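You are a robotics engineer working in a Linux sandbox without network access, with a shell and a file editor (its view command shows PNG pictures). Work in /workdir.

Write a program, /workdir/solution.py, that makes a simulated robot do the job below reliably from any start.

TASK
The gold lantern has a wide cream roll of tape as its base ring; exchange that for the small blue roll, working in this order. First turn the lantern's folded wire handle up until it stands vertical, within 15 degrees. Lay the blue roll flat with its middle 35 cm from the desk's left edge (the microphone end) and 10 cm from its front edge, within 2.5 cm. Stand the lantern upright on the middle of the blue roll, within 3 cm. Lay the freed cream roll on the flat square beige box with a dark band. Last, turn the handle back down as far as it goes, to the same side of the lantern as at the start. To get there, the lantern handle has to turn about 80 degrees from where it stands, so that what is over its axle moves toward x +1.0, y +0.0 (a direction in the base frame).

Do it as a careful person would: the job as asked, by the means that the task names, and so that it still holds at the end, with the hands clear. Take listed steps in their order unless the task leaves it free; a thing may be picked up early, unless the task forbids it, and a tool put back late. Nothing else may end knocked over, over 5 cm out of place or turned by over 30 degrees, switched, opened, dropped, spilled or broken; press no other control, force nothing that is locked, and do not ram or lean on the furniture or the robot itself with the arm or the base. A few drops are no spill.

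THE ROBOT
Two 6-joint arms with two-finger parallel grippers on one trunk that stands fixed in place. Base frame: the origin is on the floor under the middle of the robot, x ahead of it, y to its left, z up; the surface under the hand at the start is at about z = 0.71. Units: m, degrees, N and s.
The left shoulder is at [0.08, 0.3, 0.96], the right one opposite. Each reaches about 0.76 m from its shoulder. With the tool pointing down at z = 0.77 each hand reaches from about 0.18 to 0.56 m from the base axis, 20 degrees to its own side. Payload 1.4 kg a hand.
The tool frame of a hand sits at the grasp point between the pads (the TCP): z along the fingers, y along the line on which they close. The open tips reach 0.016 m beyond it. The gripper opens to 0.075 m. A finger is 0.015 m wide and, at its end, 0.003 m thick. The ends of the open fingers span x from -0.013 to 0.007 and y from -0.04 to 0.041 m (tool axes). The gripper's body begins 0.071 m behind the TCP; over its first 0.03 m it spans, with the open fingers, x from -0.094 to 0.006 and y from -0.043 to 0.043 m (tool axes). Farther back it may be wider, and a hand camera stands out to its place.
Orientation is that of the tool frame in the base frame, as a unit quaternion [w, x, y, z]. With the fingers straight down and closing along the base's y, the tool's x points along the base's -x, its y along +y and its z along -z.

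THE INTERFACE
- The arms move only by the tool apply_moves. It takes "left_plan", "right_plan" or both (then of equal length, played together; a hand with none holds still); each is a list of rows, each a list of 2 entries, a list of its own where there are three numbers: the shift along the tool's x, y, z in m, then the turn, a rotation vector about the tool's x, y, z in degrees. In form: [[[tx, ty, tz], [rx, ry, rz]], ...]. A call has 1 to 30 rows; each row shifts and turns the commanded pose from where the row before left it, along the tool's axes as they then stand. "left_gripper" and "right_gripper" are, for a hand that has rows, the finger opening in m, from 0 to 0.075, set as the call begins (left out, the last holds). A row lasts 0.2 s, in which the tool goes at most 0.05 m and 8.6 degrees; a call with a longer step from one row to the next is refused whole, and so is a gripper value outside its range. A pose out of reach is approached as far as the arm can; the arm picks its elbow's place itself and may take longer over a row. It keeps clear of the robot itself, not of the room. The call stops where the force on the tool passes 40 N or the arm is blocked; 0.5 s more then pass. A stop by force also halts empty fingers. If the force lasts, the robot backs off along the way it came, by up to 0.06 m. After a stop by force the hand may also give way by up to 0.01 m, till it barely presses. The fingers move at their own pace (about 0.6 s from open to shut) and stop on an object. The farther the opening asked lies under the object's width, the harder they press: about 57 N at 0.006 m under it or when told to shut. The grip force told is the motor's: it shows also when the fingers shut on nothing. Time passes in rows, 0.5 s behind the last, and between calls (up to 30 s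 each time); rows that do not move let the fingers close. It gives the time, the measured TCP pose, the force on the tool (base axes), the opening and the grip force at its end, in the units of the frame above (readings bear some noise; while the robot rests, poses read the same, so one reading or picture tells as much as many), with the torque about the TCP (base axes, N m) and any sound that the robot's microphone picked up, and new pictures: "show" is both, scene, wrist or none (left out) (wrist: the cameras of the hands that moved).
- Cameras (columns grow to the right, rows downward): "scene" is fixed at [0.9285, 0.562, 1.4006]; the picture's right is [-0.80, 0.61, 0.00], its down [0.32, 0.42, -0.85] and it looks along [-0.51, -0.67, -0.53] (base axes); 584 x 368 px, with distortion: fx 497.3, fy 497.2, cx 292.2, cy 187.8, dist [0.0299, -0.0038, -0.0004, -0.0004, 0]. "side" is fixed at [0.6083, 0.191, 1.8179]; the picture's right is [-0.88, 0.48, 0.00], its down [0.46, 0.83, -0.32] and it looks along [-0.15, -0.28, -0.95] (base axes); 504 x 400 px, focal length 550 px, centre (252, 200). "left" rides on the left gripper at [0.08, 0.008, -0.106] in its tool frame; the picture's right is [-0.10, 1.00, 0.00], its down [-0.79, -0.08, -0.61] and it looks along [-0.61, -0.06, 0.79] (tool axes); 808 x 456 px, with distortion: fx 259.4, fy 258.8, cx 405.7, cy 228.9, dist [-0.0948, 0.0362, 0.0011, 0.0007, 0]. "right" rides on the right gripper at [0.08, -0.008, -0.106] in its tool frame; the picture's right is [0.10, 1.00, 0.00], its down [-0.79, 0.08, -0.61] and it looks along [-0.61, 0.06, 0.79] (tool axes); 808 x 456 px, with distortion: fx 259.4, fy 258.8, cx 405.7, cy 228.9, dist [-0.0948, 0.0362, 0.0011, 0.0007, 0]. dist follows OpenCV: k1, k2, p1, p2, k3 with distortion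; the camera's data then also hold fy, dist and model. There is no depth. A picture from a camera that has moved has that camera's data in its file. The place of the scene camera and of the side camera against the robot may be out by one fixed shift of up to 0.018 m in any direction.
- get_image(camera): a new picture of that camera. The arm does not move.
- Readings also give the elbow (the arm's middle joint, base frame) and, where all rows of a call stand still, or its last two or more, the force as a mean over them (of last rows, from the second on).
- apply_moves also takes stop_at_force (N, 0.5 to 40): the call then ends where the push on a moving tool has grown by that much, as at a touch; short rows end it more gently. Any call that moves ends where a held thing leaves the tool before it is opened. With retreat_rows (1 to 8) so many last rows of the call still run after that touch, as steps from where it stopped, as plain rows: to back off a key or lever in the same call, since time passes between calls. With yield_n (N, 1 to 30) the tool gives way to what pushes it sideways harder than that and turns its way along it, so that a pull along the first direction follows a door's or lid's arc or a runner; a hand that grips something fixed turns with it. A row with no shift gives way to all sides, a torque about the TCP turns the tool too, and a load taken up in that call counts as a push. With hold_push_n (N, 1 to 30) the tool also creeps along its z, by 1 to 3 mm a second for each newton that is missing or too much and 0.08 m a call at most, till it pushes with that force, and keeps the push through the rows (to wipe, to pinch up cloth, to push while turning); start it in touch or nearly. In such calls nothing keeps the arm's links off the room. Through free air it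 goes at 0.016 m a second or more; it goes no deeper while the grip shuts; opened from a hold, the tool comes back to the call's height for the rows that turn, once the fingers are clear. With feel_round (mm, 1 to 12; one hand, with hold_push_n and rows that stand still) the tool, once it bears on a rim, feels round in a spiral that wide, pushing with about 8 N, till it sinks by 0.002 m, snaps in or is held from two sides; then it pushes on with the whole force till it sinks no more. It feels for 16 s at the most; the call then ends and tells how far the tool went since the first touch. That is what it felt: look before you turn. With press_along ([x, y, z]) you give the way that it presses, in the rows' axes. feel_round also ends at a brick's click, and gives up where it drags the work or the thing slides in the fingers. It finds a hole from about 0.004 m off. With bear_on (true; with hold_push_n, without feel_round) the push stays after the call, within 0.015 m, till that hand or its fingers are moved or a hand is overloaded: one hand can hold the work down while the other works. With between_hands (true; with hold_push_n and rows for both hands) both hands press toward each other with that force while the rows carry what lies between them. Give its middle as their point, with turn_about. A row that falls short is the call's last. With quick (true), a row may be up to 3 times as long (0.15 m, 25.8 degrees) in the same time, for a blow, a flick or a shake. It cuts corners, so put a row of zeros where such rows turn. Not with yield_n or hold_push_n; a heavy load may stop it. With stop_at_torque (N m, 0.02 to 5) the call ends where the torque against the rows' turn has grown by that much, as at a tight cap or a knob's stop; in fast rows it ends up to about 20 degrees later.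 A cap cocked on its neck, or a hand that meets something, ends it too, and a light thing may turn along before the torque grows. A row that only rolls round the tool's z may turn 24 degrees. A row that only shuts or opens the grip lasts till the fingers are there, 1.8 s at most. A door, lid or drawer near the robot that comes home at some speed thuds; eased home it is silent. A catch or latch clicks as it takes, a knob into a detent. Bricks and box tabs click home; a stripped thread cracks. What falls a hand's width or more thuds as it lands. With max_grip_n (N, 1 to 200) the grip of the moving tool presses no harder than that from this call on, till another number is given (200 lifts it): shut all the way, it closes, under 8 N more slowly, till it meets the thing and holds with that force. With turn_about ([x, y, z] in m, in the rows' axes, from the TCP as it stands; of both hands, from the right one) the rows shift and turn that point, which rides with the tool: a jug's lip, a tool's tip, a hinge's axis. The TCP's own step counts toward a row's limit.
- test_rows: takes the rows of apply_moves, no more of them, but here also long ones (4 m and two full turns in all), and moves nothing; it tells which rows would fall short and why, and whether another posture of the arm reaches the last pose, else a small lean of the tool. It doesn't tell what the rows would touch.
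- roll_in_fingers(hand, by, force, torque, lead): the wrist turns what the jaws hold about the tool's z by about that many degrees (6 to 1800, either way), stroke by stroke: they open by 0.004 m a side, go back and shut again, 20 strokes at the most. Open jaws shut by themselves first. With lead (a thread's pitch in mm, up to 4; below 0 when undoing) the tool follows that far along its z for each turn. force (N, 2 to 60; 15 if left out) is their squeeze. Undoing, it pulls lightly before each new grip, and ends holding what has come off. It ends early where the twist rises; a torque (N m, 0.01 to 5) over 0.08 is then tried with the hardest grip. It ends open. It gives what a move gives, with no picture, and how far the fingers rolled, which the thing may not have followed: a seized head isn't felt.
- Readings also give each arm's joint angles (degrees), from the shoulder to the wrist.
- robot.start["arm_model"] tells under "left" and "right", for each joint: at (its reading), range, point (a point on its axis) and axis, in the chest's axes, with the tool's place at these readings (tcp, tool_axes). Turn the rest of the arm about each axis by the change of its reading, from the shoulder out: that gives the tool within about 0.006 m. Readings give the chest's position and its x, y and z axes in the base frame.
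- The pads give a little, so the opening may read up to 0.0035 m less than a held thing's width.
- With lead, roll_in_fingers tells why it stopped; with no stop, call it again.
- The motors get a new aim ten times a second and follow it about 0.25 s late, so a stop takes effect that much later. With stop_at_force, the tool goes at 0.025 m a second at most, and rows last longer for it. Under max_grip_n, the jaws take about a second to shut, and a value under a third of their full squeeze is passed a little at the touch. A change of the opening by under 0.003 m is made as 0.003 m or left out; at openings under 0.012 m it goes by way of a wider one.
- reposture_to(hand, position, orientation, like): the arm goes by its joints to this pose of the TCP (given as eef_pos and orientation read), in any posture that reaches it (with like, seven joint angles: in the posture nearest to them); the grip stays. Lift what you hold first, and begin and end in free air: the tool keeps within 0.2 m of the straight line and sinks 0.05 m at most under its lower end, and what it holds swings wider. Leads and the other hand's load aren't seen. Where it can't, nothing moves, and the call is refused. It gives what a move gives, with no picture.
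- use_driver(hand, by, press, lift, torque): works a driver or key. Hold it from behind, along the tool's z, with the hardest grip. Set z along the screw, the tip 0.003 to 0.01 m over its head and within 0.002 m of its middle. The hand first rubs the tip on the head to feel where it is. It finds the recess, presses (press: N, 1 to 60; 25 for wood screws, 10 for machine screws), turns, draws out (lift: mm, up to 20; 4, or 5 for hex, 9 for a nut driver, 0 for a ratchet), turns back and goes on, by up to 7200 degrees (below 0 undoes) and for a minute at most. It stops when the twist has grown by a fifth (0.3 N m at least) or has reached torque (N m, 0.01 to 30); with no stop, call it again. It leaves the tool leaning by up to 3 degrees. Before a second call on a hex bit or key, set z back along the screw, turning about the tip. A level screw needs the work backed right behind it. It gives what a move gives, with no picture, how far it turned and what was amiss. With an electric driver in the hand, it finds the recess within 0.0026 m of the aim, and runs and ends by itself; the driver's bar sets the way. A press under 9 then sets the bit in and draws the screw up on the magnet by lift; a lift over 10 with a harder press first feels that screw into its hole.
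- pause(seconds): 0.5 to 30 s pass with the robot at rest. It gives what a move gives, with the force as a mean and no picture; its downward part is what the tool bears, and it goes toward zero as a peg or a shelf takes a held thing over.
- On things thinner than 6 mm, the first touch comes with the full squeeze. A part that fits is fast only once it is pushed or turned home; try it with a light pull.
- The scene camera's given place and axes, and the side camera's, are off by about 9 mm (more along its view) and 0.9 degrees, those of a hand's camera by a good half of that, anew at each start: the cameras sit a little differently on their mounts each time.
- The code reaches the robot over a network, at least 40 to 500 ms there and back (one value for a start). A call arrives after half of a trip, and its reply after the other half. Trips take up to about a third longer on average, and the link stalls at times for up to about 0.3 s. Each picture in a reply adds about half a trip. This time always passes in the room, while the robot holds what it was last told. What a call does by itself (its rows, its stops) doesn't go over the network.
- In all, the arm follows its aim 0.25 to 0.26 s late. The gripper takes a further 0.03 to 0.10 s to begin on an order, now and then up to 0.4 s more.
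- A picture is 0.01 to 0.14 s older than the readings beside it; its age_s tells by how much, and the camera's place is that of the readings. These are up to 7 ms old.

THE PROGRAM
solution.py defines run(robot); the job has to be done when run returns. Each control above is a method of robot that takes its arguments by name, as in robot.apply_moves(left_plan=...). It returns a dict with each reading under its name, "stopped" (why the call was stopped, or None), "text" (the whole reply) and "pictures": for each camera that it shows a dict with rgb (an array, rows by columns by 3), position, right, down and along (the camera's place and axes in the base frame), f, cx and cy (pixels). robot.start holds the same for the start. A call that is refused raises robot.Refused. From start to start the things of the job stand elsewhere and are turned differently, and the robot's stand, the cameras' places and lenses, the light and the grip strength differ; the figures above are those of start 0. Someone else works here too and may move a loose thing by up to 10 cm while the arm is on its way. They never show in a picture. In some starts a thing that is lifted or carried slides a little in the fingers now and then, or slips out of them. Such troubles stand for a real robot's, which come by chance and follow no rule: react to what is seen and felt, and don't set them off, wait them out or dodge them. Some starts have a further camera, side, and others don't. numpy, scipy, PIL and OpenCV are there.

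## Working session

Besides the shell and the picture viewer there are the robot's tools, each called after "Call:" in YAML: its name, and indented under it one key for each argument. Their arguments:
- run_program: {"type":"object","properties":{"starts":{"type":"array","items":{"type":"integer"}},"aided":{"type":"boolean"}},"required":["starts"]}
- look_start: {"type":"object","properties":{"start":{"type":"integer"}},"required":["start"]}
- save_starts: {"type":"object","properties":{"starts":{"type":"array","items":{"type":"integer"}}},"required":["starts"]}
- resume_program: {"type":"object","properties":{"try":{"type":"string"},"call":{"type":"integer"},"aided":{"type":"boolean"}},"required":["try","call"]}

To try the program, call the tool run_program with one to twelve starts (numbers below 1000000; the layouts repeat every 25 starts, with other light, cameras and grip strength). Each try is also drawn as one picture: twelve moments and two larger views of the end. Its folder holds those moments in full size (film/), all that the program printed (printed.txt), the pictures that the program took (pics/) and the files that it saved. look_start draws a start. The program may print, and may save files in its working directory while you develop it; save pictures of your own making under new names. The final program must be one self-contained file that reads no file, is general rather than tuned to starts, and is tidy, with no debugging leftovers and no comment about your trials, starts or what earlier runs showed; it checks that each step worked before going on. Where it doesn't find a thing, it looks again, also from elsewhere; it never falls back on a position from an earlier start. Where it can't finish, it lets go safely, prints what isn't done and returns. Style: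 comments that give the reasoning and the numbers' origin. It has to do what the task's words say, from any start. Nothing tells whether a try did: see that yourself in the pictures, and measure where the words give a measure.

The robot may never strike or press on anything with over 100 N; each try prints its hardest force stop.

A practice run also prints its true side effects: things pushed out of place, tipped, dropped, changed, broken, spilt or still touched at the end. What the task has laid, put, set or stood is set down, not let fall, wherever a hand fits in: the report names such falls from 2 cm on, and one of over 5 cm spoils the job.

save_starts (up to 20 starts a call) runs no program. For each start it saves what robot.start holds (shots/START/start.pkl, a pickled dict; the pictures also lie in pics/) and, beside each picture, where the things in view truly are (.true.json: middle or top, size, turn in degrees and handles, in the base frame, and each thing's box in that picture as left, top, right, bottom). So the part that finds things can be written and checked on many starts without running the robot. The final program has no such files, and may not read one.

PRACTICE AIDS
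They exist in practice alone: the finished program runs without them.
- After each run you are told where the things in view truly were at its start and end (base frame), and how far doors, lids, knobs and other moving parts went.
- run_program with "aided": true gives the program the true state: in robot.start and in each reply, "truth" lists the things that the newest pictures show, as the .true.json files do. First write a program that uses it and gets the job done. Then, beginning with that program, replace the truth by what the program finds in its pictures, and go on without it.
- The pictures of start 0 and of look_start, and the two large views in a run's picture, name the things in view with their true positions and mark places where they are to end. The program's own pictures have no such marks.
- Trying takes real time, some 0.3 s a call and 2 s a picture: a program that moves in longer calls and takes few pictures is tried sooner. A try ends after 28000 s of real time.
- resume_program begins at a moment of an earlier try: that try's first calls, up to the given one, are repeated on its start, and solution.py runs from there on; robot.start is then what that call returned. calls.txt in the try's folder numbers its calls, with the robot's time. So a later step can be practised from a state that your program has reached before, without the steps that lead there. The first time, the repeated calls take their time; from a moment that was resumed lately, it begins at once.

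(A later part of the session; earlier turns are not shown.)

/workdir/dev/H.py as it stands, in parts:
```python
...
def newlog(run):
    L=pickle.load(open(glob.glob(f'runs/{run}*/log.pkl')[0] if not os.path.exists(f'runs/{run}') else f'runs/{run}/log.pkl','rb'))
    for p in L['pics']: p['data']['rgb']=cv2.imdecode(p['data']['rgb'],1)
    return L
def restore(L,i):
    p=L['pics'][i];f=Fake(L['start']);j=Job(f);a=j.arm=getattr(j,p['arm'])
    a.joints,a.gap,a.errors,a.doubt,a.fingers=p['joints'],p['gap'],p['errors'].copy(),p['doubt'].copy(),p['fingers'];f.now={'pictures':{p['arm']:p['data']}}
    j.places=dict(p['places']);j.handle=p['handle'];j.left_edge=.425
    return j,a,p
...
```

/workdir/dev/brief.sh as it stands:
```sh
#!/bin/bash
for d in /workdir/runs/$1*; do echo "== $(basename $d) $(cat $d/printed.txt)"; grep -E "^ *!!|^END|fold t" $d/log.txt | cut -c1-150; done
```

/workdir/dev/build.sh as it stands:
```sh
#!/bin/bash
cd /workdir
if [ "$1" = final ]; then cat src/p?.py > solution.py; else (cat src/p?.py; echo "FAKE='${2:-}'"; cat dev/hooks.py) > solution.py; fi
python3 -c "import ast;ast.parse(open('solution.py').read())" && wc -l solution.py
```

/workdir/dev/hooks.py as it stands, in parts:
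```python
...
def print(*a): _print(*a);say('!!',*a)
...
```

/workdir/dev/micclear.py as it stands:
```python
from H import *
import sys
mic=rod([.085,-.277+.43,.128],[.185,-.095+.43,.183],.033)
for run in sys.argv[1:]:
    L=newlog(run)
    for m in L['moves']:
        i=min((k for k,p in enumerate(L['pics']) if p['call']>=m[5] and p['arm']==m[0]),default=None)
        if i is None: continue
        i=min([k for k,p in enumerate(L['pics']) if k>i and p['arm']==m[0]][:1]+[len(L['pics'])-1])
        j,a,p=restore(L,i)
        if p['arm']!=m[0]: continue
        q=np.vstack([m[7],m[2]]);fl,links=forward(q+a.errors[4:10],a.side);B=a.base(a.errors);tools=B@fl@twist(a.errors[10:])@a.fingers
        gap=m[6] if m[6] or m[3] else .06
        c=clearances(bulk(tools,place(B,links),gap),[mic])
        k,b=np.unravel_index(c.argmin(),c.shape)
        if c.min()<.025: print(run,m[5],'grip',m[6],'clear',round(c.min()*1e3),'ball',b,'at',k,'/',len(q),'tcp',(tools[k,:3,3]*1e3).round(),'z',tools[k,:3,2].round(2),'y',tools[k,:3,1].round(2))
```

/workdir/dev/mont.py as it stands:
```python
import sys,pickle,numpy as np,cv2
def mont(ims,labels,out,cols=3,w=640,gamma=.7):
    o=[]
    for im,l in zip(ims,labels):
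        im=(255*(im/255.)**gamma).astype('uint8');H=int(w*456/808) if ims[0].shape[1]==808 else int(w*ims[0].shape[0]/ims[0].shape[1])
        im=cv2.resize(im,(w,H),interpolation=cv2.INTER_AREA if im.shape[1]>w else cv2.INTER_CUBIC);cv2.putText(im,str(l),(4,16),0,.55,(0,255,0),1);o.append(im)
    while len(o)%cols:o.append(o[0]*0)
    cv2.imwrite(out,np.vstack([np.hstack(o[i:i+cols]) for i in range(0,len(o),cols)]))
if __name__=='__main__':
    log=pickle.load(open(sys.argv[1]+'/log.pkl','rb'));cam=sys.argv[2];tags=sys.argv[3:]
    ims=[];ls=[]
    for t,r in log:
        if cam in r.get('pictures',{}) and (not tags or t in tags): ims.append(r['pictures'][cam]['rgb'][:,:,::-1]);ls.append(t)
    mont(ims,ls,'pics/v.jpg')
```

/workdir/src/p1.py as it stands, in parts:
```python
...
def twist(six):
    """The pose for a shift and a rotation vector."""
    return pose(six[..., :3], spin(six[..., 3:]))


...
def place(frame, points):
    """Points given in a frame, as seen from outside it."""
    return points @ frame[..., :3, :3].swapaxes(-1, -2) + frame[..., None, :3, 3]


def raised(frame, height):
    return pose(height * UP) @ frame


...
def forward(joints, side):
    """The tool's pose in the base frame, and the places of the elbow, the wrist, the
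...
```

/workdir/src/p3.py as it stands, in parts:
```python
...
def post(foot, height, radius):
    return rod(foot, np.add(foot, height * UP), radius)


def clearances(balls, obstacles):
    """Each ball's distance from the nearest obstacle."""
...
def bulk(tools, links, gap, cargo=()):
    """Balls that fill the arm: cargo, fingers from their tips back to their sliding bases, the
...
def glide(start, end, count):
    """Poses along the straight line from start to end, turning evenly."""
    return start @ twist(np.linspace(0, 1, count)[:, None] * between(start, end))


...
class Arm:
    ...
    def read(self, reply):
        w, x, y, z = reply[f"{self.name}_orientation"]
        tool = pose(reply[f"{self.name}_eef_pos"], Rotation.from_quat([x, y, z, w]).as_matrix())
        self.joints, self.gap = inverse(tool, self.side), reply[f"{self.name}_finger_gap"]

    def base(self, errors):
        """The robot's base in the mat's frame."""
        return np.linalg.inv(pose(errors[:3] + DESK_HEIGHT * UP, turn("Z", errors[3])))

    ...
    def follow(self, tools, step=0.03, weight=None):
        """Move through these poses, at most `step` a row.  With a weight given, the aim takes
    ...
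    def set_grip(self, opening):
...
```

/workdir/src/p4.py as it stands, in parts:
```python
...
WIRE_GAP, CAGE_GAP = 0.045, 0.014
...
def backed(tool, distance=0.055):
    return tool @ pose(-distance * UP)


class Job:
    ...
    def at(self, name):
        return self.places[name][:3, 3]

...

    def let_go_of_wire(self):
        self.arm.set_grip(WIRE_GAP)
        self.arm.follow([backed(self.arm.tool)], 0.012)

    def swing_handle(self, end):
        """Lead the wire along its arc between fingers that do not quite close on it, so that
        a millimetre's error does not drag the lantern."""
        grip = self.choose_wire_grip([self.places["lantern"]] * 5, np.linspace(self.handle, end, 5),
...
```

```bash
cd /workdir/dev; ls ../runs/*/log.pkl | sed 's/.*runs.//;s/_start/ /;s/.log.pkl//' | awk '{a[$1]=a[$1]" "$2} END{for(k in a) print k, a[k]}' | sort | tail -16; cat > t30.py <<'E'
from H import *
import sys
for run in sys.argv[1:]:
  try:
    L=newlog(run)
    out=[]
    for n,m in enumerate(L['moves'][:-1]):
        nx=L['moves'][n+1]; pv=L['moves'][n-1]
        if (m[6]==.014 and nx[6]==.045) or (m[6]==.045 and nx[6]==.014) or (m[6]==.045 and nx[6]==0) or (m[6]==0 and nx[6]==.045):
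            ks=[k for k,p in enumerate(L['pics']) if p['call']<=m[5] and p['arm']==m[0]]
            i=ks[-1]
            j,a,p=restore(L,i)
            if 'lantern' not in j.places: continue
            k2=[k for k,p in enumerate(L['pics']) if p['call']>=m[5]]
            foot=j.at('lantern') if m[6]!=0 else restore(L,k2[0])[0].at('lantern')
            q=m[2];fl,links=forward(q+a.errors[4:10],a.side);B=a.base(a.errors);t=B@fl@twist(a.errors[10:])@a.fingers
            b=bulk(t,place(B,links),.045);c=clearances(b,[post(foot+[0,0,.134],.008,.013)])
            if c.min()<.05: out.append(f"{m[0][0]}{m[6]}>{nx[6]}:{round(c.min()*1e3)} e{q[2]:.0f}")
    print(run,*out)
  except Exception as e: print(run,'ERR',e)
E
python3 t30.py $(ls -d ../runs/01[789]_* ../runs/02[01]_* ../runs/032_* | xargs -n1 basename | while read r; do [ -f ../runs/$r/log.pkl ] && echo $r; done) 2>&1 | tail -60
```

```text
006  10 17 22
008  0
009  15 21 3 8
010  1 13 17 21 5 8
011  1 17 2 4 6 8
013  4 6 7 8
014  11 12 14 16 18 19 20 9
015  0 10 14 22 23 24
016  28 30 32 33 36 38 40 42
017  25 26 27 58
018  26 29 31 58
019  34 35
022  211
024  223 228
030  211 223 228 32 40 8
032  211 223 32 40 8
017_start25 r0.014>0.045:24 e63 r0.045>0:14 e123 r0>0.045:14 e108 r0.045>0:8 e129 r0>0.045:18 e108 r0.045>0.014:21 e62
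017_start26 r0.014>0.045:23 e63 r0.045>0:13 e138 r0>0.045:14 e130
017_start27 r0.014>0.045:24 e82 r0.045>0:14 e151 r0>0.045:15 e139 r0.045>0:15 e155 r0>0.045:17 e113 r0.045>0.014:19 e59
017_start58 r0.014>0.045:16 e47 r0.045>0:14 e67 r0>0.045:16 e79
018_start26 r0.014>0.045:23 e64 r0.045>0:16 e137 r0>0.045:13 e129 r0.045>0:28 e112 r0>0.045:14 e106 r0.045>0.014:34 e67
018_start29 r0.014>0.045:21 e65 r0.045>0:14 e139 r0>0.045:14 e128 r0.045>0:13 e120 r0>0.045:26 e105 r0.045>0.014:27 e60
018_start31 r0.014>0.045:23 e74 r0.045>0:15 e143 r0>0.045:15 e133 r0.045>0:18 e117 r0>0.045:19 e111 r0.045>0.014:19 e76
018_start58 r0.014>0.045:15 e47 r0.045>0:15 e68 r0>0.045:16 e81 r0.045>0:14 e99 r0>0.045:23 e88 l0.045>0.014:29 e87
019_start34 r0.014>0.045:24 e66 r0.045>0:13 e140 r0>0.045:-3 e109 r0.045>0:16 e101 r0>0.045:18 e142 r0.045>0.014:27 e83 r0.014>0.045:22 e78 r0.045>0:17 e136 r0>0.045:16 e107 r0.045>0.014:21 e87
019_start35 r0.014>0.045:20 e76 r0.045>0:13 e145 r0>0.045:-3 e116 r0.045>0:15 e106 r0>0.045:12 e147 r0.045>0:15 e142 r0>0.045:13 e114 r0.045>0.014:14 e59
032_start211 r0.014>0.045:27 e130 r0.045>0:15 e158 r0>0.045:17 e127 r0.045>0.014:28 e87
032_start223 r0.014>0.045:23 e78 r0.045>0:15 e147 r0>0.045:18 e115 r0.045>0.014:28 e59
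032_start32 r0.014>0.045:25 e125 r0.045>0:9 e142 r0>0.045:19 e116 r0.045>0.014:32 e88
032_start40 r0.014>0.045:23 e86 r0.045>0:16 e153 r0>0.045:16 e152 r0.045>0:16 e155 r0>0.045:18 e120 r0.045>0.014:29 e75
032_start8 r0.014>0.045:15 e48 r0.045>0:13 e70 r0>0.045:12 e82 l0.045>0.014:32 e83
```

```bash
cd /workdir; python3 - <<'E'
s=open('src/p4.py').read()
old='''    def let_go_of_wire(self):
        self.arm.set_grip(WIRE_GAP)
        self.arm.follow([backed(self.arm.tool)], 0.012)
'''
new='''    def let_go_of_wire(self):
        """Rise a little before drawing back: the hand dips as its joints reverse, and the
        lower finger is only some 15 mm over the lantern's dial."""
        self.arm.set_grip(WIRE_GAP)
        higher = raised(self.arm.tool, 0.005)
        self.arm.follow(glide(higher, backed(higher), 6), 0.012)
'''
assert old in s
open('src/p4.py','w').write(s.replace(old,new))
E
dev/build.sh 0 blue2; sed -n 290,310p src/p4.py
```

```text
1489 solution.py

        change, support = self.arm.measure(picture, picture.gold, outline, spread, 35, least=0.15)
        if support.mean() >= 0.15:
            self.places["lantern"], self.handle = frame(change), angle + change[6]
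        return support.mean() >= 0.15

    def find(self, name):
        """Look where the thing was last seen, then from other sides, then over the whole desk."""
        views = []
        if name in self.places and name == "lantern":
            headings = (60, 30, 0) if self.handle > 40 else (30, 0, 60)
            views = [(self.at(name) + [-0.03, 0, 0.08], 0.30, heading, 20) for heading in headings]
        elif name in self.places:
            views = [(self.at(name), 0.30, heading, 15) for heading in (0, 50, -40)]
        views += [(np.array([0.12, y, 0]), 0.42, heading, 15)
                  for heading in (0, 50) for y in (-0.2, -0.4, 0.0)]
        for view in views:
            if self.spot(name, self.look_at(*view)):
                return
        raise Trouble(f"the {name} is not to be seen")
```

Call:
run_program:
  starts: [8,26,45,37]
  aided: true

```text
start 8: the program ran to its end; ended at 451 s after 250 calls; force stops 0; side effects: none; picture: runs/033_start8/film.png
truly, at the start (base frame, m): lantern handle middle [0.55, 0.027, 0.787], turned to 80.0 degrees (shut -80.0, open 80.0); insulating tape middle [0.728, -0.105, 0.722], turned 6.0 degrees; desk left side top [0.46, 0.276, 0.71], turned -45.0 degrees; table lantern middle [0.615, 0.092, 0.805], turned -45.0 degrees; masking tape middle [0.615, 0.092, 0.725], turned -45.0 degrees; sealed box of bass strings middle [0.761, 0.148, 0.72], turned -126.0 degrees; microphone middle [0.382, 0.345, 0.86], turned to -0.0 degrees (shut -10.0, open 45.0); microphone arm middle [0.311, 0.446, 0.813], turned to 0.0 degrees (shut -50.0, open 15.0); microphone forearm middle [0.365, 0.492, 0.884], turned to -0.0 degrees (shut -40.0, open 60.0); headset middle [0.258, 0.59, 0.801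], turned -45.0 degrees; steel tumbler middle [0.605, 0.401, 0.796], turned -45.0 degrees; lantern dial middle [0.615, 0.092, 0.876], turned to 120.0 degrees (shut 0.0, open 180.0); desk drawer middle [0.539, 0.285, 0.588], slid to 0.0 (shut 0.0, open 0.21)
truly, at the end (base frame, m): lantern handle middle [0.434, 0.143, 0.778], turned to 80.0 degrees (shut -80.0, open 80.0); insulating tape middle [0.468, 0.223, 0.719], turned 47.0 degrees; desk left side top [0.46, 0.276, 0.71], turned -45.0 degrees; table lantern middle [0.474, 0.225, 0.796], turned -26.0 degrees; masking tape middle [0.745, 0.153, 0.739], turned -66.0 degrees; sealed box of bass strings middle [0.761, 0.149, 0.72], turned -126.0 degrees; microphone mute button middle [0.375, 0.362, 0.893], slid to -0.0 (shut 0.0, open 0.002); microphone forearm middle [0.365, 0.492, 0.884], turned to -0.0 degrees (shut -40.0, open 60.0); microphone middle [0.382, 0.345, 0.86], turned to -0.0 degrees (shut -10.0, open 45.0); microphone arm middle [0.311, 0.446, 0.813], turned to 0.0 degrees (shut -50.0, open 15.0); lantern dial middle [0.474, 0.225, 0.867], turned to 120.0 degrees (shut 0.0, open 180.0); headset middle [0.258, 0.59, 0.801], turned -45.0 degrees; steel tumbler middle [0.605, 0.401, 0.796], turned -45.0 degrees
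truly, parts that move: lantern handle turns from -80 (shut) to 80 (open) degrees: 80 at the start, -3.5 to 80 on the way, 80 at the end; microphone turns from -10 (shut) to 45 (open) degrees: -0 at the start, -0 to -0 on the way, -0 at the end; microphone arm turns from -50 (shut) to 15 (open) degrees: 0 at the start, 0 to 0 on the way, 0 at the end; microphone forearm turns from -40 (shut) to 60 (open) degrees: -0 at the start, -0 to -0 on the way, -0 at the end; lantern dial turns from 0 (shut) to 180 (open) degrees: 120 at the start, 120 to 120 on the way, 120 at the end; desk drawer slides from 0 (shut) to 210 (open) mm: 0 at the start, 0 to 0 on the way, 0 at the end; microphone mute button slides from 0 (shut) to 2 (open) mm: -0 at the start, -0 to -0 on the way, -0 at the end; small monitor turns from 0 (shut) to 20 (open) degrees: -0 at the start, -0 to -0 on the way, -0 at the end

start 26: the program ran to its end; ended at 455 s after 246 calls; force stops 0; side effects: none; picture: runs/033_start26/film.png
truly, at the start (base frame, m): lantern handle middle [0.408, -0.12, 0.787], turned to 80.0 degrees (shut -80.0, open 80.0); insulating tape middle [0.44, -0.368, 0.722], turned -141.0 degrees; desk left side top [0.52, 0.12, 0.71], turned -90.0 degrees; table lantern middle [0.5, -0.12, 0.805], turned -90.0 degrees; masking tape middle [0.5, -0.12, 0.725], turned -90.0 degrees; sealed box of bass strings middle [0.623, -0.358, 0.72], turned -128.0 degrees; microphone mute button middle [0.521, 0.241, 0.893], slid to -0.0 (shut 0.0, open 0.002); microphone middle [0.514, 0.224, 0.86], turned to -0.0 degrees (shut -10.0, open 45.0); microphone arm middle [0.535, 0.346, 0.813], turned to 0.0 degrees (shut -50.0, open 15.0); lantern dial middle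 [0.5, -0.12, 0.876], turned to 120.0 degrees (shut 0.0, open 180.0); microphone forearm middle [0.606, 0.34, 0.884], turned to -0.0 degrees (shut -40.0, open 60.0); felt desk mat middle [0.563, -0.342, 0.711], turned -90.0 degrees; headset middle [0.6, 0.485, 0.801], turned -90.0 degrees; palm pad middle [0.479, -0.59, 0.72]; thumb ball middle [0.597, -0.569, 0.74], turned to -0.0 degrees (shut 0.0, open 360.0); steel tumbler middle [0.711, 0.106, 0.796], turned -90.0 degrees
truly, at the end (base frame, m): lantern handle middle [0.409, 0.056, 0.778], turned to 80.0 degrees (shut -80.0, open 80.0); insulating tape middle [0.491, 0.084, 0.719], turned -81.0 degrees; desk left side top [0.52, 0.12, 0.71], turned -90.0 degrees; table lantern middle [0.496, 0.087, 0.796], turned -71.0 degrees; masking tape middle [0.626, -0.356, 0.739], turned -92.0 degrees; sealed box of bass strings middle [0.623, -0.358, 0.72], turned -128.0 degrees; microphone mute button middle [0.521, 0.241, 0.893], slid to -0.0 (shut 0.0, open 0.002); microphone arm middle [0.535, 0.346, 0.813], turned to 0.0 degrees (shut -50.0, open 15.0); microphone middle [0.514, 0.224, 0.86], turned to -0.0 degrees (shut -10.0, open 45.0); microphone forearm middle [0.606, 0.34, 0.884], turned to -0.0 degrees (shut -40.0, open 60.0); lantern dial middle [0.496, 0.087, 0.867], turned to 120.0 degrees (shut 0.0, open 180.0); felt desk mat middle [0.563, -0.342, 0.711], turned -90.0 degrees; headset middle [0.6, 0.485, 0.801], turned -90.0 degrees
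truly, parts that move: lantern handle turns from -80 (shut) to 80 (open) degrees: 80 at the start, -1.1 to 80 on the way, 80 at the end; microphone mute button slides from 0 (shut) to 2 (open) mm: -0 at the start, -0 to -0 on the way, -0 at the end; microphone turns from -10 (shut) to 45 (open) degrees: -0 at the start, -0 to -0 on the way, -0 at the end; microphone arm turns from -50 (shut) to 15 (open) degrees: 0 at the start, 0 to 0 on the way, 0 at the end; lantern dial turns from 0 (shut) to 180 (open) degrees: 120 at the start, 120 to 120 on the way, 120 at the end; microphone forearm turns from -40 (shut) to 60 (open) degrees: -0 at the start, -0 to -0 on the way, -0 at the end; thumb ball turns from 0 (shut) to 360 (open) degrees: -0 at the start, -0 to -0 on the way, -0 at the end; small monitor turns from 0 (shut) to 20 (open) degrees: -0 at the start, -0 to -0 on the way, -0 at the end

start 45: the program ran to its end; ended at 533 s after 264 calls; force stops 0; side effects: none; picture: runs/033_start45/film.png
truly, at the start (base frame, m): lantern handle middle [0.358, -0.17, 0.787], turned to 80.0 degrees (shut -80.0, open 80.0); insulating tape middle [0.474, -0.422, 0.722], turned -146.0 degrees; desk left side top [0.47, 0.07, 0.71], turned -90.0 degrees; table lantern middle [0.45, -0.17, 0.805], turned -90.0 degrees; masking tape middle [0.45, -0.17, 0.725], turned -90.0 degrees; sealed box of bass strings middle [0.602, -0.383, 0.72], turned 82.0 degrees; microphone arm middle [0.485, 0.296, 0.813], turned to 0.0 degrees (shut -50.0, open 15.0); microphone mute button middle [0.471, 0.191, 0.893], slid to -0.0 (shut 0.0, open 0.002); microphone middle [0.464, 0.174, 0.86], turned to -0.0 degrees (shut -10.0, open 45.0); lantern dial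 middle [0.45, -0.17, 0.876], turned to 120.0 degrees (shut 0.0, open 180.0); microphone forearm middle [0.556, 0.29, 0.884], turned to -0.0 degrees (shut -40.0, open 60.0); felt desk mat middle [0.513, -0.392, 0.711], turned -90.0 degrees; headset middle [0.55, 0.435, 0.801], turned -90.0 degrees; small monitor middle [0.728, -0.368, 0.846], turned to -0.0 degrees (shut 0.0, open 20.0); steel tumbler middle [0.661, 0.056, 0.796], turned -90.0 degrees; brown phone middle [0.707, -0.109, 0.828], turned 1.0 degrees
truly, at the end (base frame, m): lantern handle middle [0.359, -0.002, 0.778], turned to 80.0 degrees (shut -80.0, open 80.0); insulating tape middle [0.442, 0.03, 0.719], turned -78.0 degrees; desk left side top [0.47, 0.07, 0.71], turned -90.0 degrees; table lantern middle [0.445, 0.029, 0.796], turned -71.0 degrees; masking tape middle [0.605, -0.38, 0.739], turned -90.0 degrees; sealed box of bass strings middle [0.602, -0.383, 0.72], turned 82.0 degrees; lantern dial middle [0.445, 0.029, 0.867], turned to 120.0 degrees (shut 0.0, open 180.0); microphone arm middle [0.485, 0.296, 0.813], turned to 0.0 degrees (shut -50.0, open 15.0); microphone mute button middle [0.471, 0.191, 0.893], slid to -0.0 (shut 0.0, open 0.002); microphone forearm middle [0.556, 0.29, 0.884], turned to -0.0 degrees (shut -40.0, open 60.0); microphone middle [0.464, 0.174, 0.86], turned to -0.0 degrees (shut -10.0, open 45.0); headset middle [0.55, 0.435, 0.801], turned -90.0 degrees; felt desk mat middle [0.513, -0.392, 0.711], turned -90.0 degrees; brown phone middle [0.707, -0.109, 0.828], turned 1.0 degrees
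truly, parts that move: lantern handle turns from -80 (shut) to 80 (open) degrees: 80 at the start, -1.1 to 80 on the way, 80 at the end; microphone arm turns from -50 (shut) to 15 (open) degrees: 0 at the start, 0 to 0 on the way, 0 at the end; microphone mute button slides from 0 (shut) to 2 (open) mm: -0 at the start, -0 to -0 on the way, -0 at the end; microphone turns from -10 (shut) to 45 (open) degrees: -0 at the start, -0 to -0 on the way, -0 at the end; lantern dial turns from 0 (shut) to 180 (open) degrees: 120 at the start, 120 to 120 on the way, 120 at the end; microphone forearm turns from -40 (shut) to 60 (open) degrees: -0 at the start, -0 to -0 on the way, -0 at the end; small monitor turns from 0 (shut) to 20 (open) degrees: -0 at the start, -0 to -0 on the way, -0 at the end; thumb ball turns from 0 (shut) to 360 (open) degrees: -0 at the start, -0 to -0 on the way, -0 at the end

start 37: the program ran to its end; ended at 430 s after 246 calls; force stops 0; side effects: none; picture: runs/033_start37/film.png
truly, at the start (base frame, m): lantern handle middle [0.358, -0.12, 0.787], turned to 80.0 degrees (shut -80.0, open 80.0); insulating tape middle [0.382, -0.392, 0.722], turned -46.0 degrees; desk left side top [0.47, 0.12, 0.71], turned -90.0 degrees; table lantern middle [0.45, -0.12, 0.805], turned -90.0 degrees; masking tape middle [0.45, -0.12, 0.725], turned -90.0 degrees; sealed box of bass strings middle [0.596, -0.378, 0.72], turned 72.0 degrees; microphone mute button middle [0.471, 0.241, 0.893], slid to -0.0 (shut 0.0, open 0.002); microphone middle [0.464, 0.224, 0.86], turned to -0.0 degrees (shut -10.0, open 45.0); microphone arm middle [0.485, 0.346, 0.813], turned to 0.0 degrees (shut -50.0, open 15.0); microphone forearm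 middle [0.556, 0.34, 0.884], turned to -0.0 degrees (shut -40.0, open 60.0); lantern dial middle [0.45, -0.12, 0.876], turned to 120.0 degrees (shut 0.0, open 180.0); felt desk mat middle [0.513, -0.342, 0.711], turned -90.0 degrees; headset middle [0.55, 0.485, 0.801], turned -90.0 degrees; small monitor middle [0.728, -0.318, 0.846], turned to -0.0 degrees (shut 0.0, open 20.0); palm pad middle [0.429, -0.59, 0.72]; thumb ball middle [0.547, -0.569, 0.74], turned to -0.0 degrees (shut 0.0, open 360.0)
truly, at the end (base frame, m): lantern handle middle [0.357, 0.05, 0.778], turned to 80.0 degrees (shut -80.0, open 80.0); insulating tape middle [0.44, 0.079, 0.719], turned 13.0 degrees; desk left side top [0.47, 0.12, 0.71], turned -90.0 degrees; table lantern middle [0.443, 0.08, 0.796], turned -71.0 degrees; masking tape middle [0.597, -0.374, 0.739], turned -93.0 degrees; sealed box of bass strings middle [0.596, -0.379, 0.72], turned 72.0 degrees; microphone mute button middle [0.471, 0.241, 0.893], slid to -0.0 (shut 0.0, open 0.002); microphone arm middle [0.485, 0.346, 0.813], turned to 0.0 degrees (shut -50.0, open 15.0); microphone forearm middle [0.556, 0.34, 0.884], turned to -0.0 degrees (shut -40.0, open 60.0); microphone middle [0.464, 0.224, 0.86], turned to -0.1 degrees (shut -10.0, open 45.0); lantern dial middle [0.443, 0.08, 0.867], turned to 120.0 degrees (shut 0.0, open 180.0); headset middle [0.55, 0.485, 0.801], turned -90.0 degrees; felt desk mat middle [0.513, -0.342, 0.711], turned -90.0 degrees; small monitor middle [0.728, -0.318, 0.846], turned to -0.0 degrees (shut 0.0, open 20.0)
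truly, parts that move: lantern handle turns from -80 (shut) to 80 (open) degrees: 80 at the start, -1.9 to 80 on the way, 80 at the end; microphone mute button slides from 0 (shut) to 2 (open) mm: -0 at the start, -0 to -0 on the way, -0 at the end; microphone turns from -10 (shut) to 45 (open) degrees: -0 at the start, -0.1 to -0 on the way, -0.1 at the end; microphone arm turns from -50 (shut) to 15 (open) degrees: 0 at the start, 0 to 0 on the way, 0 at the end; microphone forearm turns from -40 (shut) to 60 (open) degrees: -0 at the start, -0 to -0 on the way, -0 at the end; lantern dial turns from 0 (shut) to 180 (open) degrees: 120 at the start, 120 to 120 on the way, 120 at the end; small monitor turns from 0 (shut) to 20 (open) degrees: -0 at the start, -0 to -0 on the way, -0 at the end; thumb ball turns from 0 (shut) to 360 (open) degrees: -0 at the start, -0 to -0 on the way, -0 at the end
```

```bash
cd /workdir; dev/brief.sh 033 | cut -c1-220; cd dev; python3 micclear.py 033_start37 | cut -c1-200
```

```text
== 033_start26 
!! faked bl[61 159 0] cr[108 -128 3] bo[231 -366 3] la[108 -128 28] yaw0 h-0.8
  fold t 0 h 80.0 miss [2 3 3] [ 1.  -0.1 -0.1]
END bl[99 76 0] cr[234 -364 17] bo[231 -366 3] la[104 79 19] yaw19 h80.0 left_edge 0.42500000000000004 calls 246 pics 46 cpu 35
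== 033_start37 
!! faked bl[60 155 0] cr[108 -128 3] bo[254 -386 3] la[109 -128 28] yaw-1 h0.0
  !! turned microphone -0.0 -0.1 call 127
  fold t 1 h 80.0 miss [1 4 1] [ 0.9 -0.5 -0.1]
END bl[98 71 0] cr[255 -382 17] bo[254 -387 3] la[101 72 19] yaw19 h80.0 left_edge 0.42100000000000004 calls 246 pics 45 cpu 36
== 033_start45 
!! faked bl[60 159 0] cr[108 -128 3] bo[260 -341 3] la[109 -128 28] yaw0 h0.1
  !! moved table lantern [-4 -2 1] call 242
  fold t 4 h 80.0 miss [0 1 -1] [-0.5  0.1 -0.1]
  !! moved table lantern [6 4 -2] call 243
  fold t 1 h 80.0 miss [1 1 0] [-0.8 -0.2 -0.5]
END bl[100 72 0] cr[263 -338 17] bo[260 -341 3] la[103 71 19] yaw19 h80.0 left_edge 0.42300000000000004 calls 264 pics 47 cpu 35
== 033_start8 
!! faked bl[62 153 0] cr[108 -128 3] bo[252 -191 3] la[109 -129 28] yaw0 h-2.0
  fold t 2 h 80.0 miss [-1 0 -2] [-0.1 -0.4  0.1]
END bl[97 69 0] cr[243 -177 17] bo[252 -191 3] la[102 66 19] yaw19 h80.0 left_edge 0.41900000000000004 calls 250 pics 47 cpu 37
033_start37 47 grip 0 clear 25 ball 12 at 31 / 32 tcp [100.  64.  56.] z [ 0.34  0.55 -0.76] y [-0.86  0.51 -0.02]
033_start37 49 grip 0 clear 23 ball 12 at 0 / 6 tcp [99. 65. 54.] z [ 0.33  0.55 -0.77] y [-0.86  0.51 -0.  ]
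033_start37 58 grip 0.075 clear 24 ball 12 at 1 / 2 tcp [98. 69. 78.] z [ 0.32  0.55 -0.77] y [-0.86  0.51  0.01]
033_start37 59 grip 0.075 clear 23 ball 12 at 0 / 32 tcp [96. 69. 81.] z [ 0.32  0.54 -0.78] y [-0.84  0.54  0.02]
033_start37 61 grip 0.075 clear 16 ball 12 at 31 / 32 tcp [100.  78.  87.] z [ 0.89  0.15 -0.44] y [-0.18  0.98 -0.01]
033_start37 63 grip 0.075 clear 9 ball 12 at 2 / 6 tcp [98. 76. 62.] z [ 0.89  0.16 -0.42] y [-0.18  0.98 -0.01]
033_start37 64 grip 0.075 clear 12 ball 12 at 4 / 6 tcp [98. 76. 49.] z [ 0.9   0.16 -0.42] y [-0.18  0.98 -0.01]
033_start37 65 grip 0.075 clear 12 ball 12 at 4 / 6 tcp [98. 76. 49.] z [ 0.9   0.16 -0.42] y [-0.18  0.98 -0.01]
033_start37 66 grip 0.075 clear 14 ball 12 at 0 / 6 tcp [97. 77. 42.] z [ 0.89  0.16 -0.42] y [-0.19  0.98 -0.01]
033_start37 67 grip 0.075 clear 16 ball 12 at 0 / 6 tcp [98. 78. 28.] z [ 0.89  0.16 -0.42] y [-0.18  0.98 -0.01]
033_start37 68 grip 0.075 clear 18 ball 12 at 0 / 6 tcp [99. 76. 24.] z [ 0.9   0.15 -0.42] y [-0.17  0.98 -0.01]
033_start37 70 grip 0 clear 15 ball 12 at 4 / 6 tcp [100.  77.  56.] z [ 0.9   0.16 -0.41] y [-0.17  0.98 -0.  ]
033_start37 71 grip 0 clear 15 ball 12 at 4 / 6 tcp [100.  77.  56.] z [ 0.9   0.16 -0.41] y [-0.17  0.98 -0.  ]
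033_start37 74 grip 0 clear 24 ball 12 at 4 / 6 tcp [ 57. 160.  47.] z [ 0.9   0.15 -0.42] y [-0.16  0.99  0.01]
033_start37 75 grip 0 clear 23 ball 12 at 5 / 6 tcp [ 58. 161.  47.] z [ 0.89  0.16 -0.42] y [-0.16  0.99  0.02]
033_start37 76 grip 0 clear 23 ball 12 at 0 / 2 tcp [ 57. 160.  43.] z [ 0.9   0.15 -0.42] y [-0.16  0.99  0.01]
033_start37 77 grip 0 clear 22 ball 12 at 1 / 2 tcp [ 56. 158.  39.] z [ 0.9   0.14 -0.42] y [-0.15  0.99  0.01]
033_start37 78 grip 0 clear 23 ball 12 at 0 / 2 tcp [ 57. 160.  35.] z [ 0.9   0.15 -0.42] y [-0.16  0.99  0.01]
033_start37 79 grip 0 clear 22 ball 12 at 1 / 2 tcp [ 58. 160.  32.] z [ 0.9   0.15 -0.41] y [-0.16  0.99  0.01]
033_start37 80 grip 0 clear 22 ball 12 at 1 / 2 tcp [ 57. 162.  29.] z [ 0.89  0.15 -0.42] y [-0.16  0.99  0.02]
033_start37 81 grip 0 clear 23 ball 12 at 0 / 2 tcp [ 57. 160.  25.] z [ 0.9   0.15 -0.42] y [-0.16  0.99  0.01]
033_start37 82 grip 0 clear 23 ball 12 at 1 / 2 tcp [ 57. 161.  23.] z [ 0.9   0.15 -0.42] y [-0.16  0.99  0.02]
033_start37 83 grip 0 clear 23 ball 12 at 1 / 2 tcp [ 57. 162.  23.] z [ 0.9   0.16 -0.41] y [-0.16  0.99  0.02]
033_start37 85 grip 0.075 clear 25 ball 2 at 0 / 2 tcp [ 58. 163.  83.] z [ 0.9   0.16 -0.41] y [-0.16  0.99  0.03]
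033_start37 146 grip 0.075 clear 19 ball 2 at 24 / 32 tcp [ 46. 150.  97.] z [ 0.81  0.16 -0.56] y [-0.16  0.99  0.05]
033_start37 155 grip 0 clear 21 ball 12 at 0 / 6 tcp [ 57. 157.  29.] z [ 0.89  0.16 -0.43] y [-0.18  0.98 -0.01]
033_start37 156 grip 0 clear 24 ball 8 at 4 / 6 tcp [ 57. 157.  63.] z [ 0.89  0.16 -0.43] y [-0.18  0.98 -0.01]
033_start37 157 grip 0 clear 24 ball 8 at 4 / 6 tcp [ 57. 157.  63.] z [ 0.89  0.16 -0.43] y [-0.18  0.98 -0.01]
033_start37 158 grip 0 clear 22 ball 12 at 31 / 32 tcp [92. 74. 64.] z [ 0.89  0.16 -0.43] y [-0.18  0.98  0.01]
033_start37 160 grip 0 clear 18 ball 12 at 0 / 6 tcp [89. 78. 61.] z [ 0.89  0.15 -0.43] y [-0.16  0.99  0.01]
033_start37 161 grip 0 clear 23 ball 12 at 1 / 2 tcp [90. 76. 39.] z [ 0.89  0.14 -0.42] y [-0.15  0.99  0.01]
033_start37 171 grip 0.075 clear 14 ball 12 at 1 / 2 tcp [90. 76. 71.] z [ 0.89  0.13 -0.43] y [-0.14  0.99  0.  ]
033_start37 172 grip 0.075 clear 15 ball 12 at 0 / 32 tcp [88. 76. 74.] z [ 0.88  0.12 -0.46] y [-0.14  0.99  0.01]
```

```bash
cd /workdir; grep -n -B22 -A16 "turned microphone" runs/033_start37/log.txt | cut -c1-200
```

```text
91-  move [117 85 223] miss [8 6 2] 
92-  pic19 r mat 15 jump[0 0 0][ 0.  -0.1 -0.1] tcp[118 87 224] q[ 50.  31. 117. -34.  33. 111.]
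93-  lantern [107 75 35] err[4 2 6] tilt 1.1 yaw 21.6 h -2.2 sup [0.55 0.44 0.27] 0.78/0.70 true t1 y21 h-1.9
94-  move [117 84 220] miss [1] 
95-  down [224 220 215 210 207 204 202 197 196 195] goal [208] bl[60 155 0] cr[108 -128 3] bo[254 -386 3] la[103 76 0] yaw20 h-1.6
96-  grip 0.045 gap 0.0454 bl[60 155 0] cr[108 -128 3] bo[254 -386 3] la[104 76 0] yaw19 h-1.4
97-= None bl[60 155 0] cr[108 -128 3] bo[254 -386 3] la[104 76 0] yaw19 h-1.4
98->find lantern #115 t205.1
99-  route to [-19 17 236] room [4 4 111] dev [26] cpu 1.5
100-  pic20 r mat 81 jump[0 -1 2][-0.6  0.2  0.1] tcp[-16 19 238] q[53. 16. 96. 39. 11. 26.]
101-  lantern [103 77 8] err[0 0 8] tilt 1.2 yaw 18.7 h -4.1 sup [0.52 0.59 0.21] 0.23/0.68 true t0 y19 h-1.4
102-spot blue True 0.87 sup 0.24 [65 162 0] err[5 7 0]
103->move_lantern #117 t211.8
104-  fingers 10 [-1 1 -2] [-0.   0.1  0.1]
105-  route to [72 58 215] room [114 31 31] dev [0] cpu 0.0
106-  pic21 r mat 32 jump[0 -1 4][ 0.7 -1.4 -0.1] tcp[74 62 215] q[ 62.  33. 117. -38.  41. -67.]
107-  lantern [107 78 7] err[4 1 7] tilt 1.2 yaw 18.0 h -2.9 sup [0.42 0.3  0.18] 0.87/0.68 true t0 y19 h-1.4
108-  move [100 67 206] miss [4 4 3 2 1] 
109-  pic22 r mat 28 jump[0 0 0][ 0.1 -0.2 -0.1] tcp[101 67 205] q[ 60.  38. 111. -35.  40. -68.]
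110-  lantern [108 78 7] err[5 1 7] tilt 1.1 yaw 18.1 h -2.8 sup [0.7  0.1  0.23] 0.87/0.68 true t0 y19 h-1.4
111-  move [124 75 199] miss [2 1] 
112-  grip 0 gap 0.006 bl[60 155 0] cr[108 -128 3] bo[254 -386 3] la[109 79 0] yaw1 h0.1
113:  !! turned microphone -0.0 -0.1 call 127
114-  move [122 79 232] miss [4 2] 
115-  route to [123 -148 233] room [36 36 70] dev [0] cpu 0.0
116-  pic23 r mat 33 jump[-2 5 0][-0.5 -0.3  0.2] tcp[123 -144 229] q[ 33.  11. 147. -50.  13. -80.]
117-  lantern [112 -140 39] err[3 -1 -1] tilt 0.9 yaw 10.7 h 1.5 sup [0.58 0.39 0.18] 0.87/0.68 true t0 y3 h0.1
118-  move [119 -130 234] miss [3 5 1] 
119-  pic24 r mat 39 jump[-1 1 0][-0.  -0.2  0. ] tcp[118 -129 233] q[ 31.  10. 148. -50.   4. -84.]
120-  lantern [108 -131 43] err[2 -3 -1] tilt 1.3 yaw 19.4 h 1.5 sup [0.38 0.46 0.17] 0.87/0.68 true t1 y12 h0.1
121-  move [118 -131 230] miss [1] 
122-  down [233 233 234 237 234 230 224 220 218 218] goal [218] bl[60 155 0] cr[108 -128 3] bo[254 -386 3] la[113 -125 29]t1 yaw12 h1.9
123-  grip 0.045 gap 0.0451 bl[60 155 0] cr[108 -128 3] bo[254 -386 3] la[113 -123 28] yaw13 h2.8
124-= None bl[60 155 0] cr[108 -128 3] bo[254 -386 3] la[113 -123 28] yaw13 h2.8
125->find lantern #141 t252.8
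126-  route to [19 -167 270] room [23 23 76] dev [0] cpu 0.0
127-  pic25 r mat 54 jump[2 2 1][1.  1.1 0.1] tcp[14 -167 270] q[25. 10. 95. 62. -0.  1.]
128-  lantern [115 -123 27] err[2 1 -1] tilt 0.8 yaw 12.8 h 1.0 sup [0.21 0.89 0.29] 0.75/0.72 true t0 y13 h2.8
129-spot blue True 0.83 sup 0.36 [59 159 0] err[-1 4 0]
```

```bash
cd /workdir; cat src/p2.py; dev/build.sh final; awk 'length>100' solution.py | wc -l; python3 -m pyflakes solution.py 2>&1 | head; grep -n -i -E "trial|start [0-9]|earlier run|debug|truth|open\(|pickle" solution.py; cp solution.py dev/final_v3.py; md5sum solution.py
```

```text
# ---------------------------------------------------------------- outlines
# An outline is an array of short pieces, each with two ends, that run with the brighter
# side on their left as the camera sees them.

def pieces(points):
    return np.stack([points[:-1], points[1:]], 1)


def line(start, end, step=0.012):
    count = max(1, round(np.linalg.norm(np.subtract(end, start)) / step))
    return pieces(np.linspace(start, end, count + 1))


def circle(radius, z, start=0, end=360):
    angles = np.radians(np.linspace(start, end, round(abs(end - start) / 12) + 1))
    return pieces(vector(radius * np.cos(angles), radius * np.sin(angles), z))


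def barrel(radius, low, high, eye):
    """An upright cylinder from above: the near half of its foot, the far half of its top."""
    near = np.degrees(np.arctan2(eye[1], eye[0]))
    return np.vstack([circle(radius, low, near - 90, near + 90),
                      circle(radius, high, near + 90, near + 270)])


def mat_outline():
    """The mat's sides, short of their round corners, and the desk's front edge beside it."""
    back, right, z, corner = MAT_DEPTH, -MAT_WIDTH, MAT_TOP / 2, 0.015
    return np.vstack([line([0, right + corner, z], [0, -corner, z]),
                      line([corner, 0, z], [back - corner, 0, z], 0.008),
                      line([back, -corner, z], [back, right + corner, z]),
                      line([back - corner, right, z], [corner, right, z]),
                      line([DESK_FRONT, 0.28, 0], [DESK_FRONT, 0.01, 0])])


def corner_outline():
    """The desk's front left corner, which is rounded, and what shows of its left edge."""
    radius = 0.035
    return np.vstack([line([0.14, 0, 0], [radius, 0, 0], 0.005),
                      circle(radius, 0, 90, 180) + [radius, -radius, 0]])


def blue_outline(eye=None):
    """With no eye given, only the top face."""
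    outer = (circle(BLUE_RADIUS, BLUE_HEIGHT) if eye is None
             else barrel(BLUE_RADIUS, 0, BLUE_HEIGHT, eye))
    return np.vstack([outer, circle(BLUE_CORE, BLUE_HEIGHT, 360, 0)])


def cream_outline():
    """The top face, which is brighter than the walls."""
    return np.vstack([circle(CREAM_RADIUS, CREAM_HEIGHT), circle(CREAM_HOLE, CREAM_HEIGHT, 360, 0)])


def lid_outline(start, end):
    """A strip of the box's lid, between two values of x."""
    half = BOX_HALF
    corners = vector([start, end, end, start, start], [-half, -half, half, half, -half], BOX_HEIGHT)
    return np.vstack([line(*side, 0.007) for side in pieces(corners)])


def glow_outline(eye):
    """The lantern's bulb, and its ring round the dial."""
    ring, bulb = circle(RING_RADIUS, RING_HEIGHT), barrel(BULB_RADIUS, BULB_LOW, BULB_HIGH, eye)
    return np.vstack([ring, bulb]) if eye[2] > RING_HEIGHT + 0.04 else bulb


def handle_points(angle, count=25):
    """The wire's middle line in the lantern's frame; a positive angle folds it toward -x."""
    bend, straight = np.linspace(0, np.pi, count), HANDLE_LENGTH - HANDLE_BEND
    legs = np.linspace(0.015, straight, count // 2, endpoint=False)
    out = np.r_[legs, straight + HANDLE_BEND * np.sin(bend), legs[::-1]]
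    side = HANDLE_HALF * np.r_[np.ones_like(legs), np.cos(bend), -np.ones_like(legs)]
    angle = np.radians(angle)[..., None]
    return vector(-out * np.sin(angle), side, AXLE_HEIGHT + out * np.cos(angle))


def handle_outline(angle, eye):
    wire = pieces(handle_points(angle))
    left = np.cross(eye - wire, (wire[:, 1] - wire[:, 0])[:, None])
    radius = WIRE_RADIUS + 0.004 * np.linalg.norm(eye - wire, axis=-1)    # blur adds a pixel
    left *= (radius / np.linalg.norm(left, axis=-1))[..., None]
    return np.vstack([wire - left, (wire + left)[:, ::-1]])


def finger_outline():
    """Both open fingers as the hand's camera sees them, in tool axes (fitted to pictures)."""
    outer = [[.0067, .0602, -.0639], [.0094, .0582, -.0539], [.0077, .0584, -.0480],
             [.0078, .0438, -.0134], [.0074, .0386, .0165]]
    tip = [[.0064, .0407, .0147], [.0063, .0380, .0149]]
    inner = [[-.0004, .0363, .0133], [-.0167, .0365, -.0045], [-.0441, .0384, -.0351]]
    finger = np.vstack([line(start, end, 0.0035) for part in (outer, tip, inner)
                        for start, end in zip(part, part[1:])])
    return np.vstack([finger[:, ::-1], finger * [1, -1, 1]])


# ---------------------------------------------------------------- pictures

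def sample(image, pixels):
    """The image's values at these pixels; NaN outside it."""
    pixels = np.clip(pixels, -9, 9999).astype(np.float32)
    return cv2.remap(image, pixels[..., 0], pixels[..., 1], cv2.INTER_LINEAR,
                     borderMode=cv2.BORDER_CONSTANT, borderValue=np.nan)


def given_pose(data):
    """A camera's pose in the base frame, as the robot tells it."""
    axes = np.transpose([data["right"], data["down"], data["along"]])
    return pose(data["position"], Rotation.from_matrix(axes).as_matrix())


class Picture:
    """A picture and its camera's pose.  Its channels are logarithms, so that an edge is as
    strong in any light and under any colour cast; the offsets calm the grain in the dark."""

    def __init__(self, data, camera):
        self.focal = np.array([data["f"], data.get("fy", data["f"])])
        self.centre = np.array([data["cx"], data["cy"]])
        self.distortion = data.get("dist", np.zeros(5))
        self.camera = camera
        self.mat_support = 0.0      # how much of the mat's outline bears that pose out
        rgb = cv2.GaussianBlur(data["rgb"].astype(np.float32), (0, 0), 0.8) + 12
        red, green, blue = cv2.split(np.log(rgb))
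        self.light, self.blue = np.log(rgb.mean(2)), blue - red
        # Closing small dark gaps fills in the white glints on the gold wire.
        self.gold = cv2.morphologyEx(2 * red - 1.45 * green - 0.5 * blue, cv2.MORPH_CLOSE,
                                     cv2.getStructuringElement(cv2.MORPH_ELLIPSE, (5, 5)))

    def pixels(self, points, camera=None):
        camera = self.camera if camera is None else camera
        local = (points - camera[:3, 3]) @ camera[:3, :3]
        depth = np.maximum(local[..., 2], 1e-3)
        x, y = local[..., 0] / depth, local[..., 1] / depth
        k1, k2, p1, p2, _ = self.distortion
        square = np.minimum(x * x + y * y, 6)   # the lens model holds no farther out
        radial = 1 + k1 * square + k2 * square**2
        return self.centre + self.focal * vector(
            x * radial + 2 * p1 * x * y + p2 * (square + 2 * x * x),
            y * radial + p1 * (square + 2 * y * y) + 2 * p2 * x * y)

    def hide(self, points):
        """Blank what lies behind the hull of these points."""
        hull = cv2.convexHull(self.pixels(points).astype(np.int32))
        for channel in (self.light, self.blue, self.gold):
            cv2.fillConvexPoly(channel, hull, np.nan)

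    def search(self, channel, outline, area, yaws=(0,), cell=0.002):
        """How well an outline fits, from -1 to 1, for each yaw and each place in an area
        (x from, x to, y from, y to).  Gives the scores and their (x, y, yaw)."""
        pad = int(np.linalg.norm(outline[..., :2], axis=-1).max() / cell) + 2
        xs, ys = (low + cell * np.arange(-pad, round((high - low) / cell) + pad)
                  for low, high in np.reshape(area, (2, 2)))
        scores = np.zeros((len(yaws), len(xs), len(ys)), np.float32)
        for z in np.unique(outline[:, 0, 2]):
            # The picture as seen from straight above, were all of it at this height.
            top = sample(channel, self.pixels(vector(xs[:, None], ys, z)))
            slope = np.nan_to_num(np.gradient(top))
            slope /= np.hypot(np.hypot(*slope), 0.06)
            slope = [cv2.GaussianBlur(part, (0, 0), 1.0) for part in slope]
            for score, yaw in zip(scores, yaws):
                level = outline[outline[:, 0, 2] == z] @ turn("Z", yaw).T
                left = np.cross(UP, level[:, 1] - level[:, 0])
                left /= np.linalg.norm(left, axis=1)[:, None] * len(outline)
                cells = np.rint(level.mean(1)[:, :2] / cell).astype(int) + pad
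                for part, weight in zip(slope, left.T):
                    kernel = np.zeros((2 * pad + 1, 2 * pad + 1), np.float32)
                    np.add.at(kernel, tuple(cells.T), weight)
                    score += cv2.filter2D(part, -1, kernel)
        places = vector(xs[pad:-pad, None], ys[pad:-pad], np.array(yaws)[:, None, None])
        return scores[:, pad:-pad, pad:-pad], places


def search_handle(picture, stance, yaws, angles):
    """For each yaw of the lantern and each angle of its handle, how well the wire lies on a
    gold streak, up to 1."""
    frames = stance @ pose(rotation=turn("Z", yaws[:, None]))
    points = place(frames, handle_points(angles)).reshape(len(yaws) * len(angles), -1, 3)
    pixels = picture.pixels(points)
    left = np.gradient(pixels, axis=1)[..., ::-1] * [1, -1]
    distance = np.linalg.norm(points - picture.camera[:3, 3], axis=-1, keepdims=True)
    left *= ((3 + 2 * WIRE_RADIUS * picture.focal[0] / distance)
             / (np.linalg.norm(left, axis=-1, keepdims=True) + 1e-9))
    gold = cv2.GaussianBlur(picture.gold, (0, 0), 1.2)
    beside = np.maximum(sample(gold, pixels + left), sample(gold, pixels - left))
    streak = np.nan_to_num(sample(gold, pixels) - beside)
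    return np.clip(streak / 0.2, -0.3, 1).mean(1).reshape(len(yaws), len(angles))


def best_place(scores, places):
    return places.reshape(-1, 3)[scores.argmax()], scores.max()


def fit_edges(image, pixels, first, reach):
    """Pull an outline onto an image's edges.  pixels(x) draws it for the unknowns x, each
    expected at 0 +- 1; edges are sought up to `reach` pixels from where the first guess has
    them.  Gives x, its covariance, and how well each piece in view is borne out, from 0 to 1."""
    count = len(first)

    def across(x, reach):
        """The rise in brightness across each piece, and how the unknowns move the piece."""
        ends = pixels(x)
        along = ends[:, 1] - ends[:, 0]
        length = np.linalg.norm(along, axis=1)[:, None] + 1e-9
        left = along[:, ::-1] * [1, -1] / length
        offsets = left[:, None] * np.arange(-reach - 1, reach + 2)[:, None]
        profile = np.mean([sample(image, (ends[:, 0] + share * along)[:, None] + offsets)
                           for share in (1 / 6, 3 / 6, 5 / 6)], 0)
        rise = np.maximum(np.nan_to_num(profile[:, 2:] - profile[:, :-2]), 0) * (length < 60)
        motion = [((pixels(x + 0.01 * unit) - ends).mean(1) * left).sum(1) / 0.01
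                  for unit in np.eye(count)]
        return rise, np.transpose(motion)

    def trust(rise):
        return rise**2 / (rise**2 + 0.12**2)

    # First try many random guesses against blurred edges, and breed the best with less blur.
    random = np.random.default_rng(0)
    rise, motion = across(first, reach)
    seen = rise.max(1) > 0
    rise, motion = trust(rise[seen]), motion[seen]
    guesses = np.vstack([first, random.normal(size=(3000, count)) * 1.2])
    for blur in (6, 4, 3, 2, 1.5, 1, 0.7):
        wide = gaussian_filter1d(maximum_filter1d(rise, 2 * int(blur) + 1), blur / 2 + 0.3)
        wide[:, [0, -1]] = 0
        shifts = np.clip(np.rint((guesses - first) @ motion.T) + reach, 0, 2 * reach).astype(int)
        scores = wide[np.arange(len(wide)), shifts].sum(1) - (guesses**2).sum(1) / 2
        guesses = guesses[np.argsort(-scores)[:30]]
        stiffness = motion.T @ motion * count / (len(motion) + 1) / blur**2 + np.eye(count)
        spread = np.linalg.inv(np.linalg.cholesky(4 * stiffness))
        children = np.repeat(guesses, 40, 0) + random.normal(size=(1200, count)) @ spread
        guesses = np.vstack([guesses, children])
    x = guesses[0]

    # Then least squares on the nearest edge of each piece, with outliers weighed down.
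    for near in (5, 4, 3, 3):
        rise, motion = across(x, near)
        offsets = np.arange(-near, near + 1)
        peak = np.clip((rise * np.exp(-0.5 * (offsets / (near - 1))**2)).argmax(1), 1, 2 * near - 1)
        before, top, after = (rise[np.arange(len(rise)), peak + i] for i in (-1, 0, 1))
        curve = np.minimum(before - 2 * top + after, -1e-6)
        wanted = offsets[peak] + np.clip((before - after) / curve / 2, -1, 1)
        quality = trust(top) * (top >= np.maximum(before, after))
        step = np.zeros(count)
        for scale in (3, 2, 1.5, 1, 1, 1):
            support = quality / (1 + ((wanted - motion @ step) / scale)**2)**2
            stiffness = motion.T @ (motion * support[:, None]) + np.eye(count)
            step = np.linalg.solve(stiffness, motion.T @ (support * wanted) - x)
        x = x + step
    in_view = np.isfinite(sample(image, pixels(x))).all(1)
    return x, np.linalg.inv(stiffness), support[in_view]


1358 solution.py
0
python3.13: No module named pyflakes
0007e8a67f3457d515fe9299233c4c52  solution.py
```

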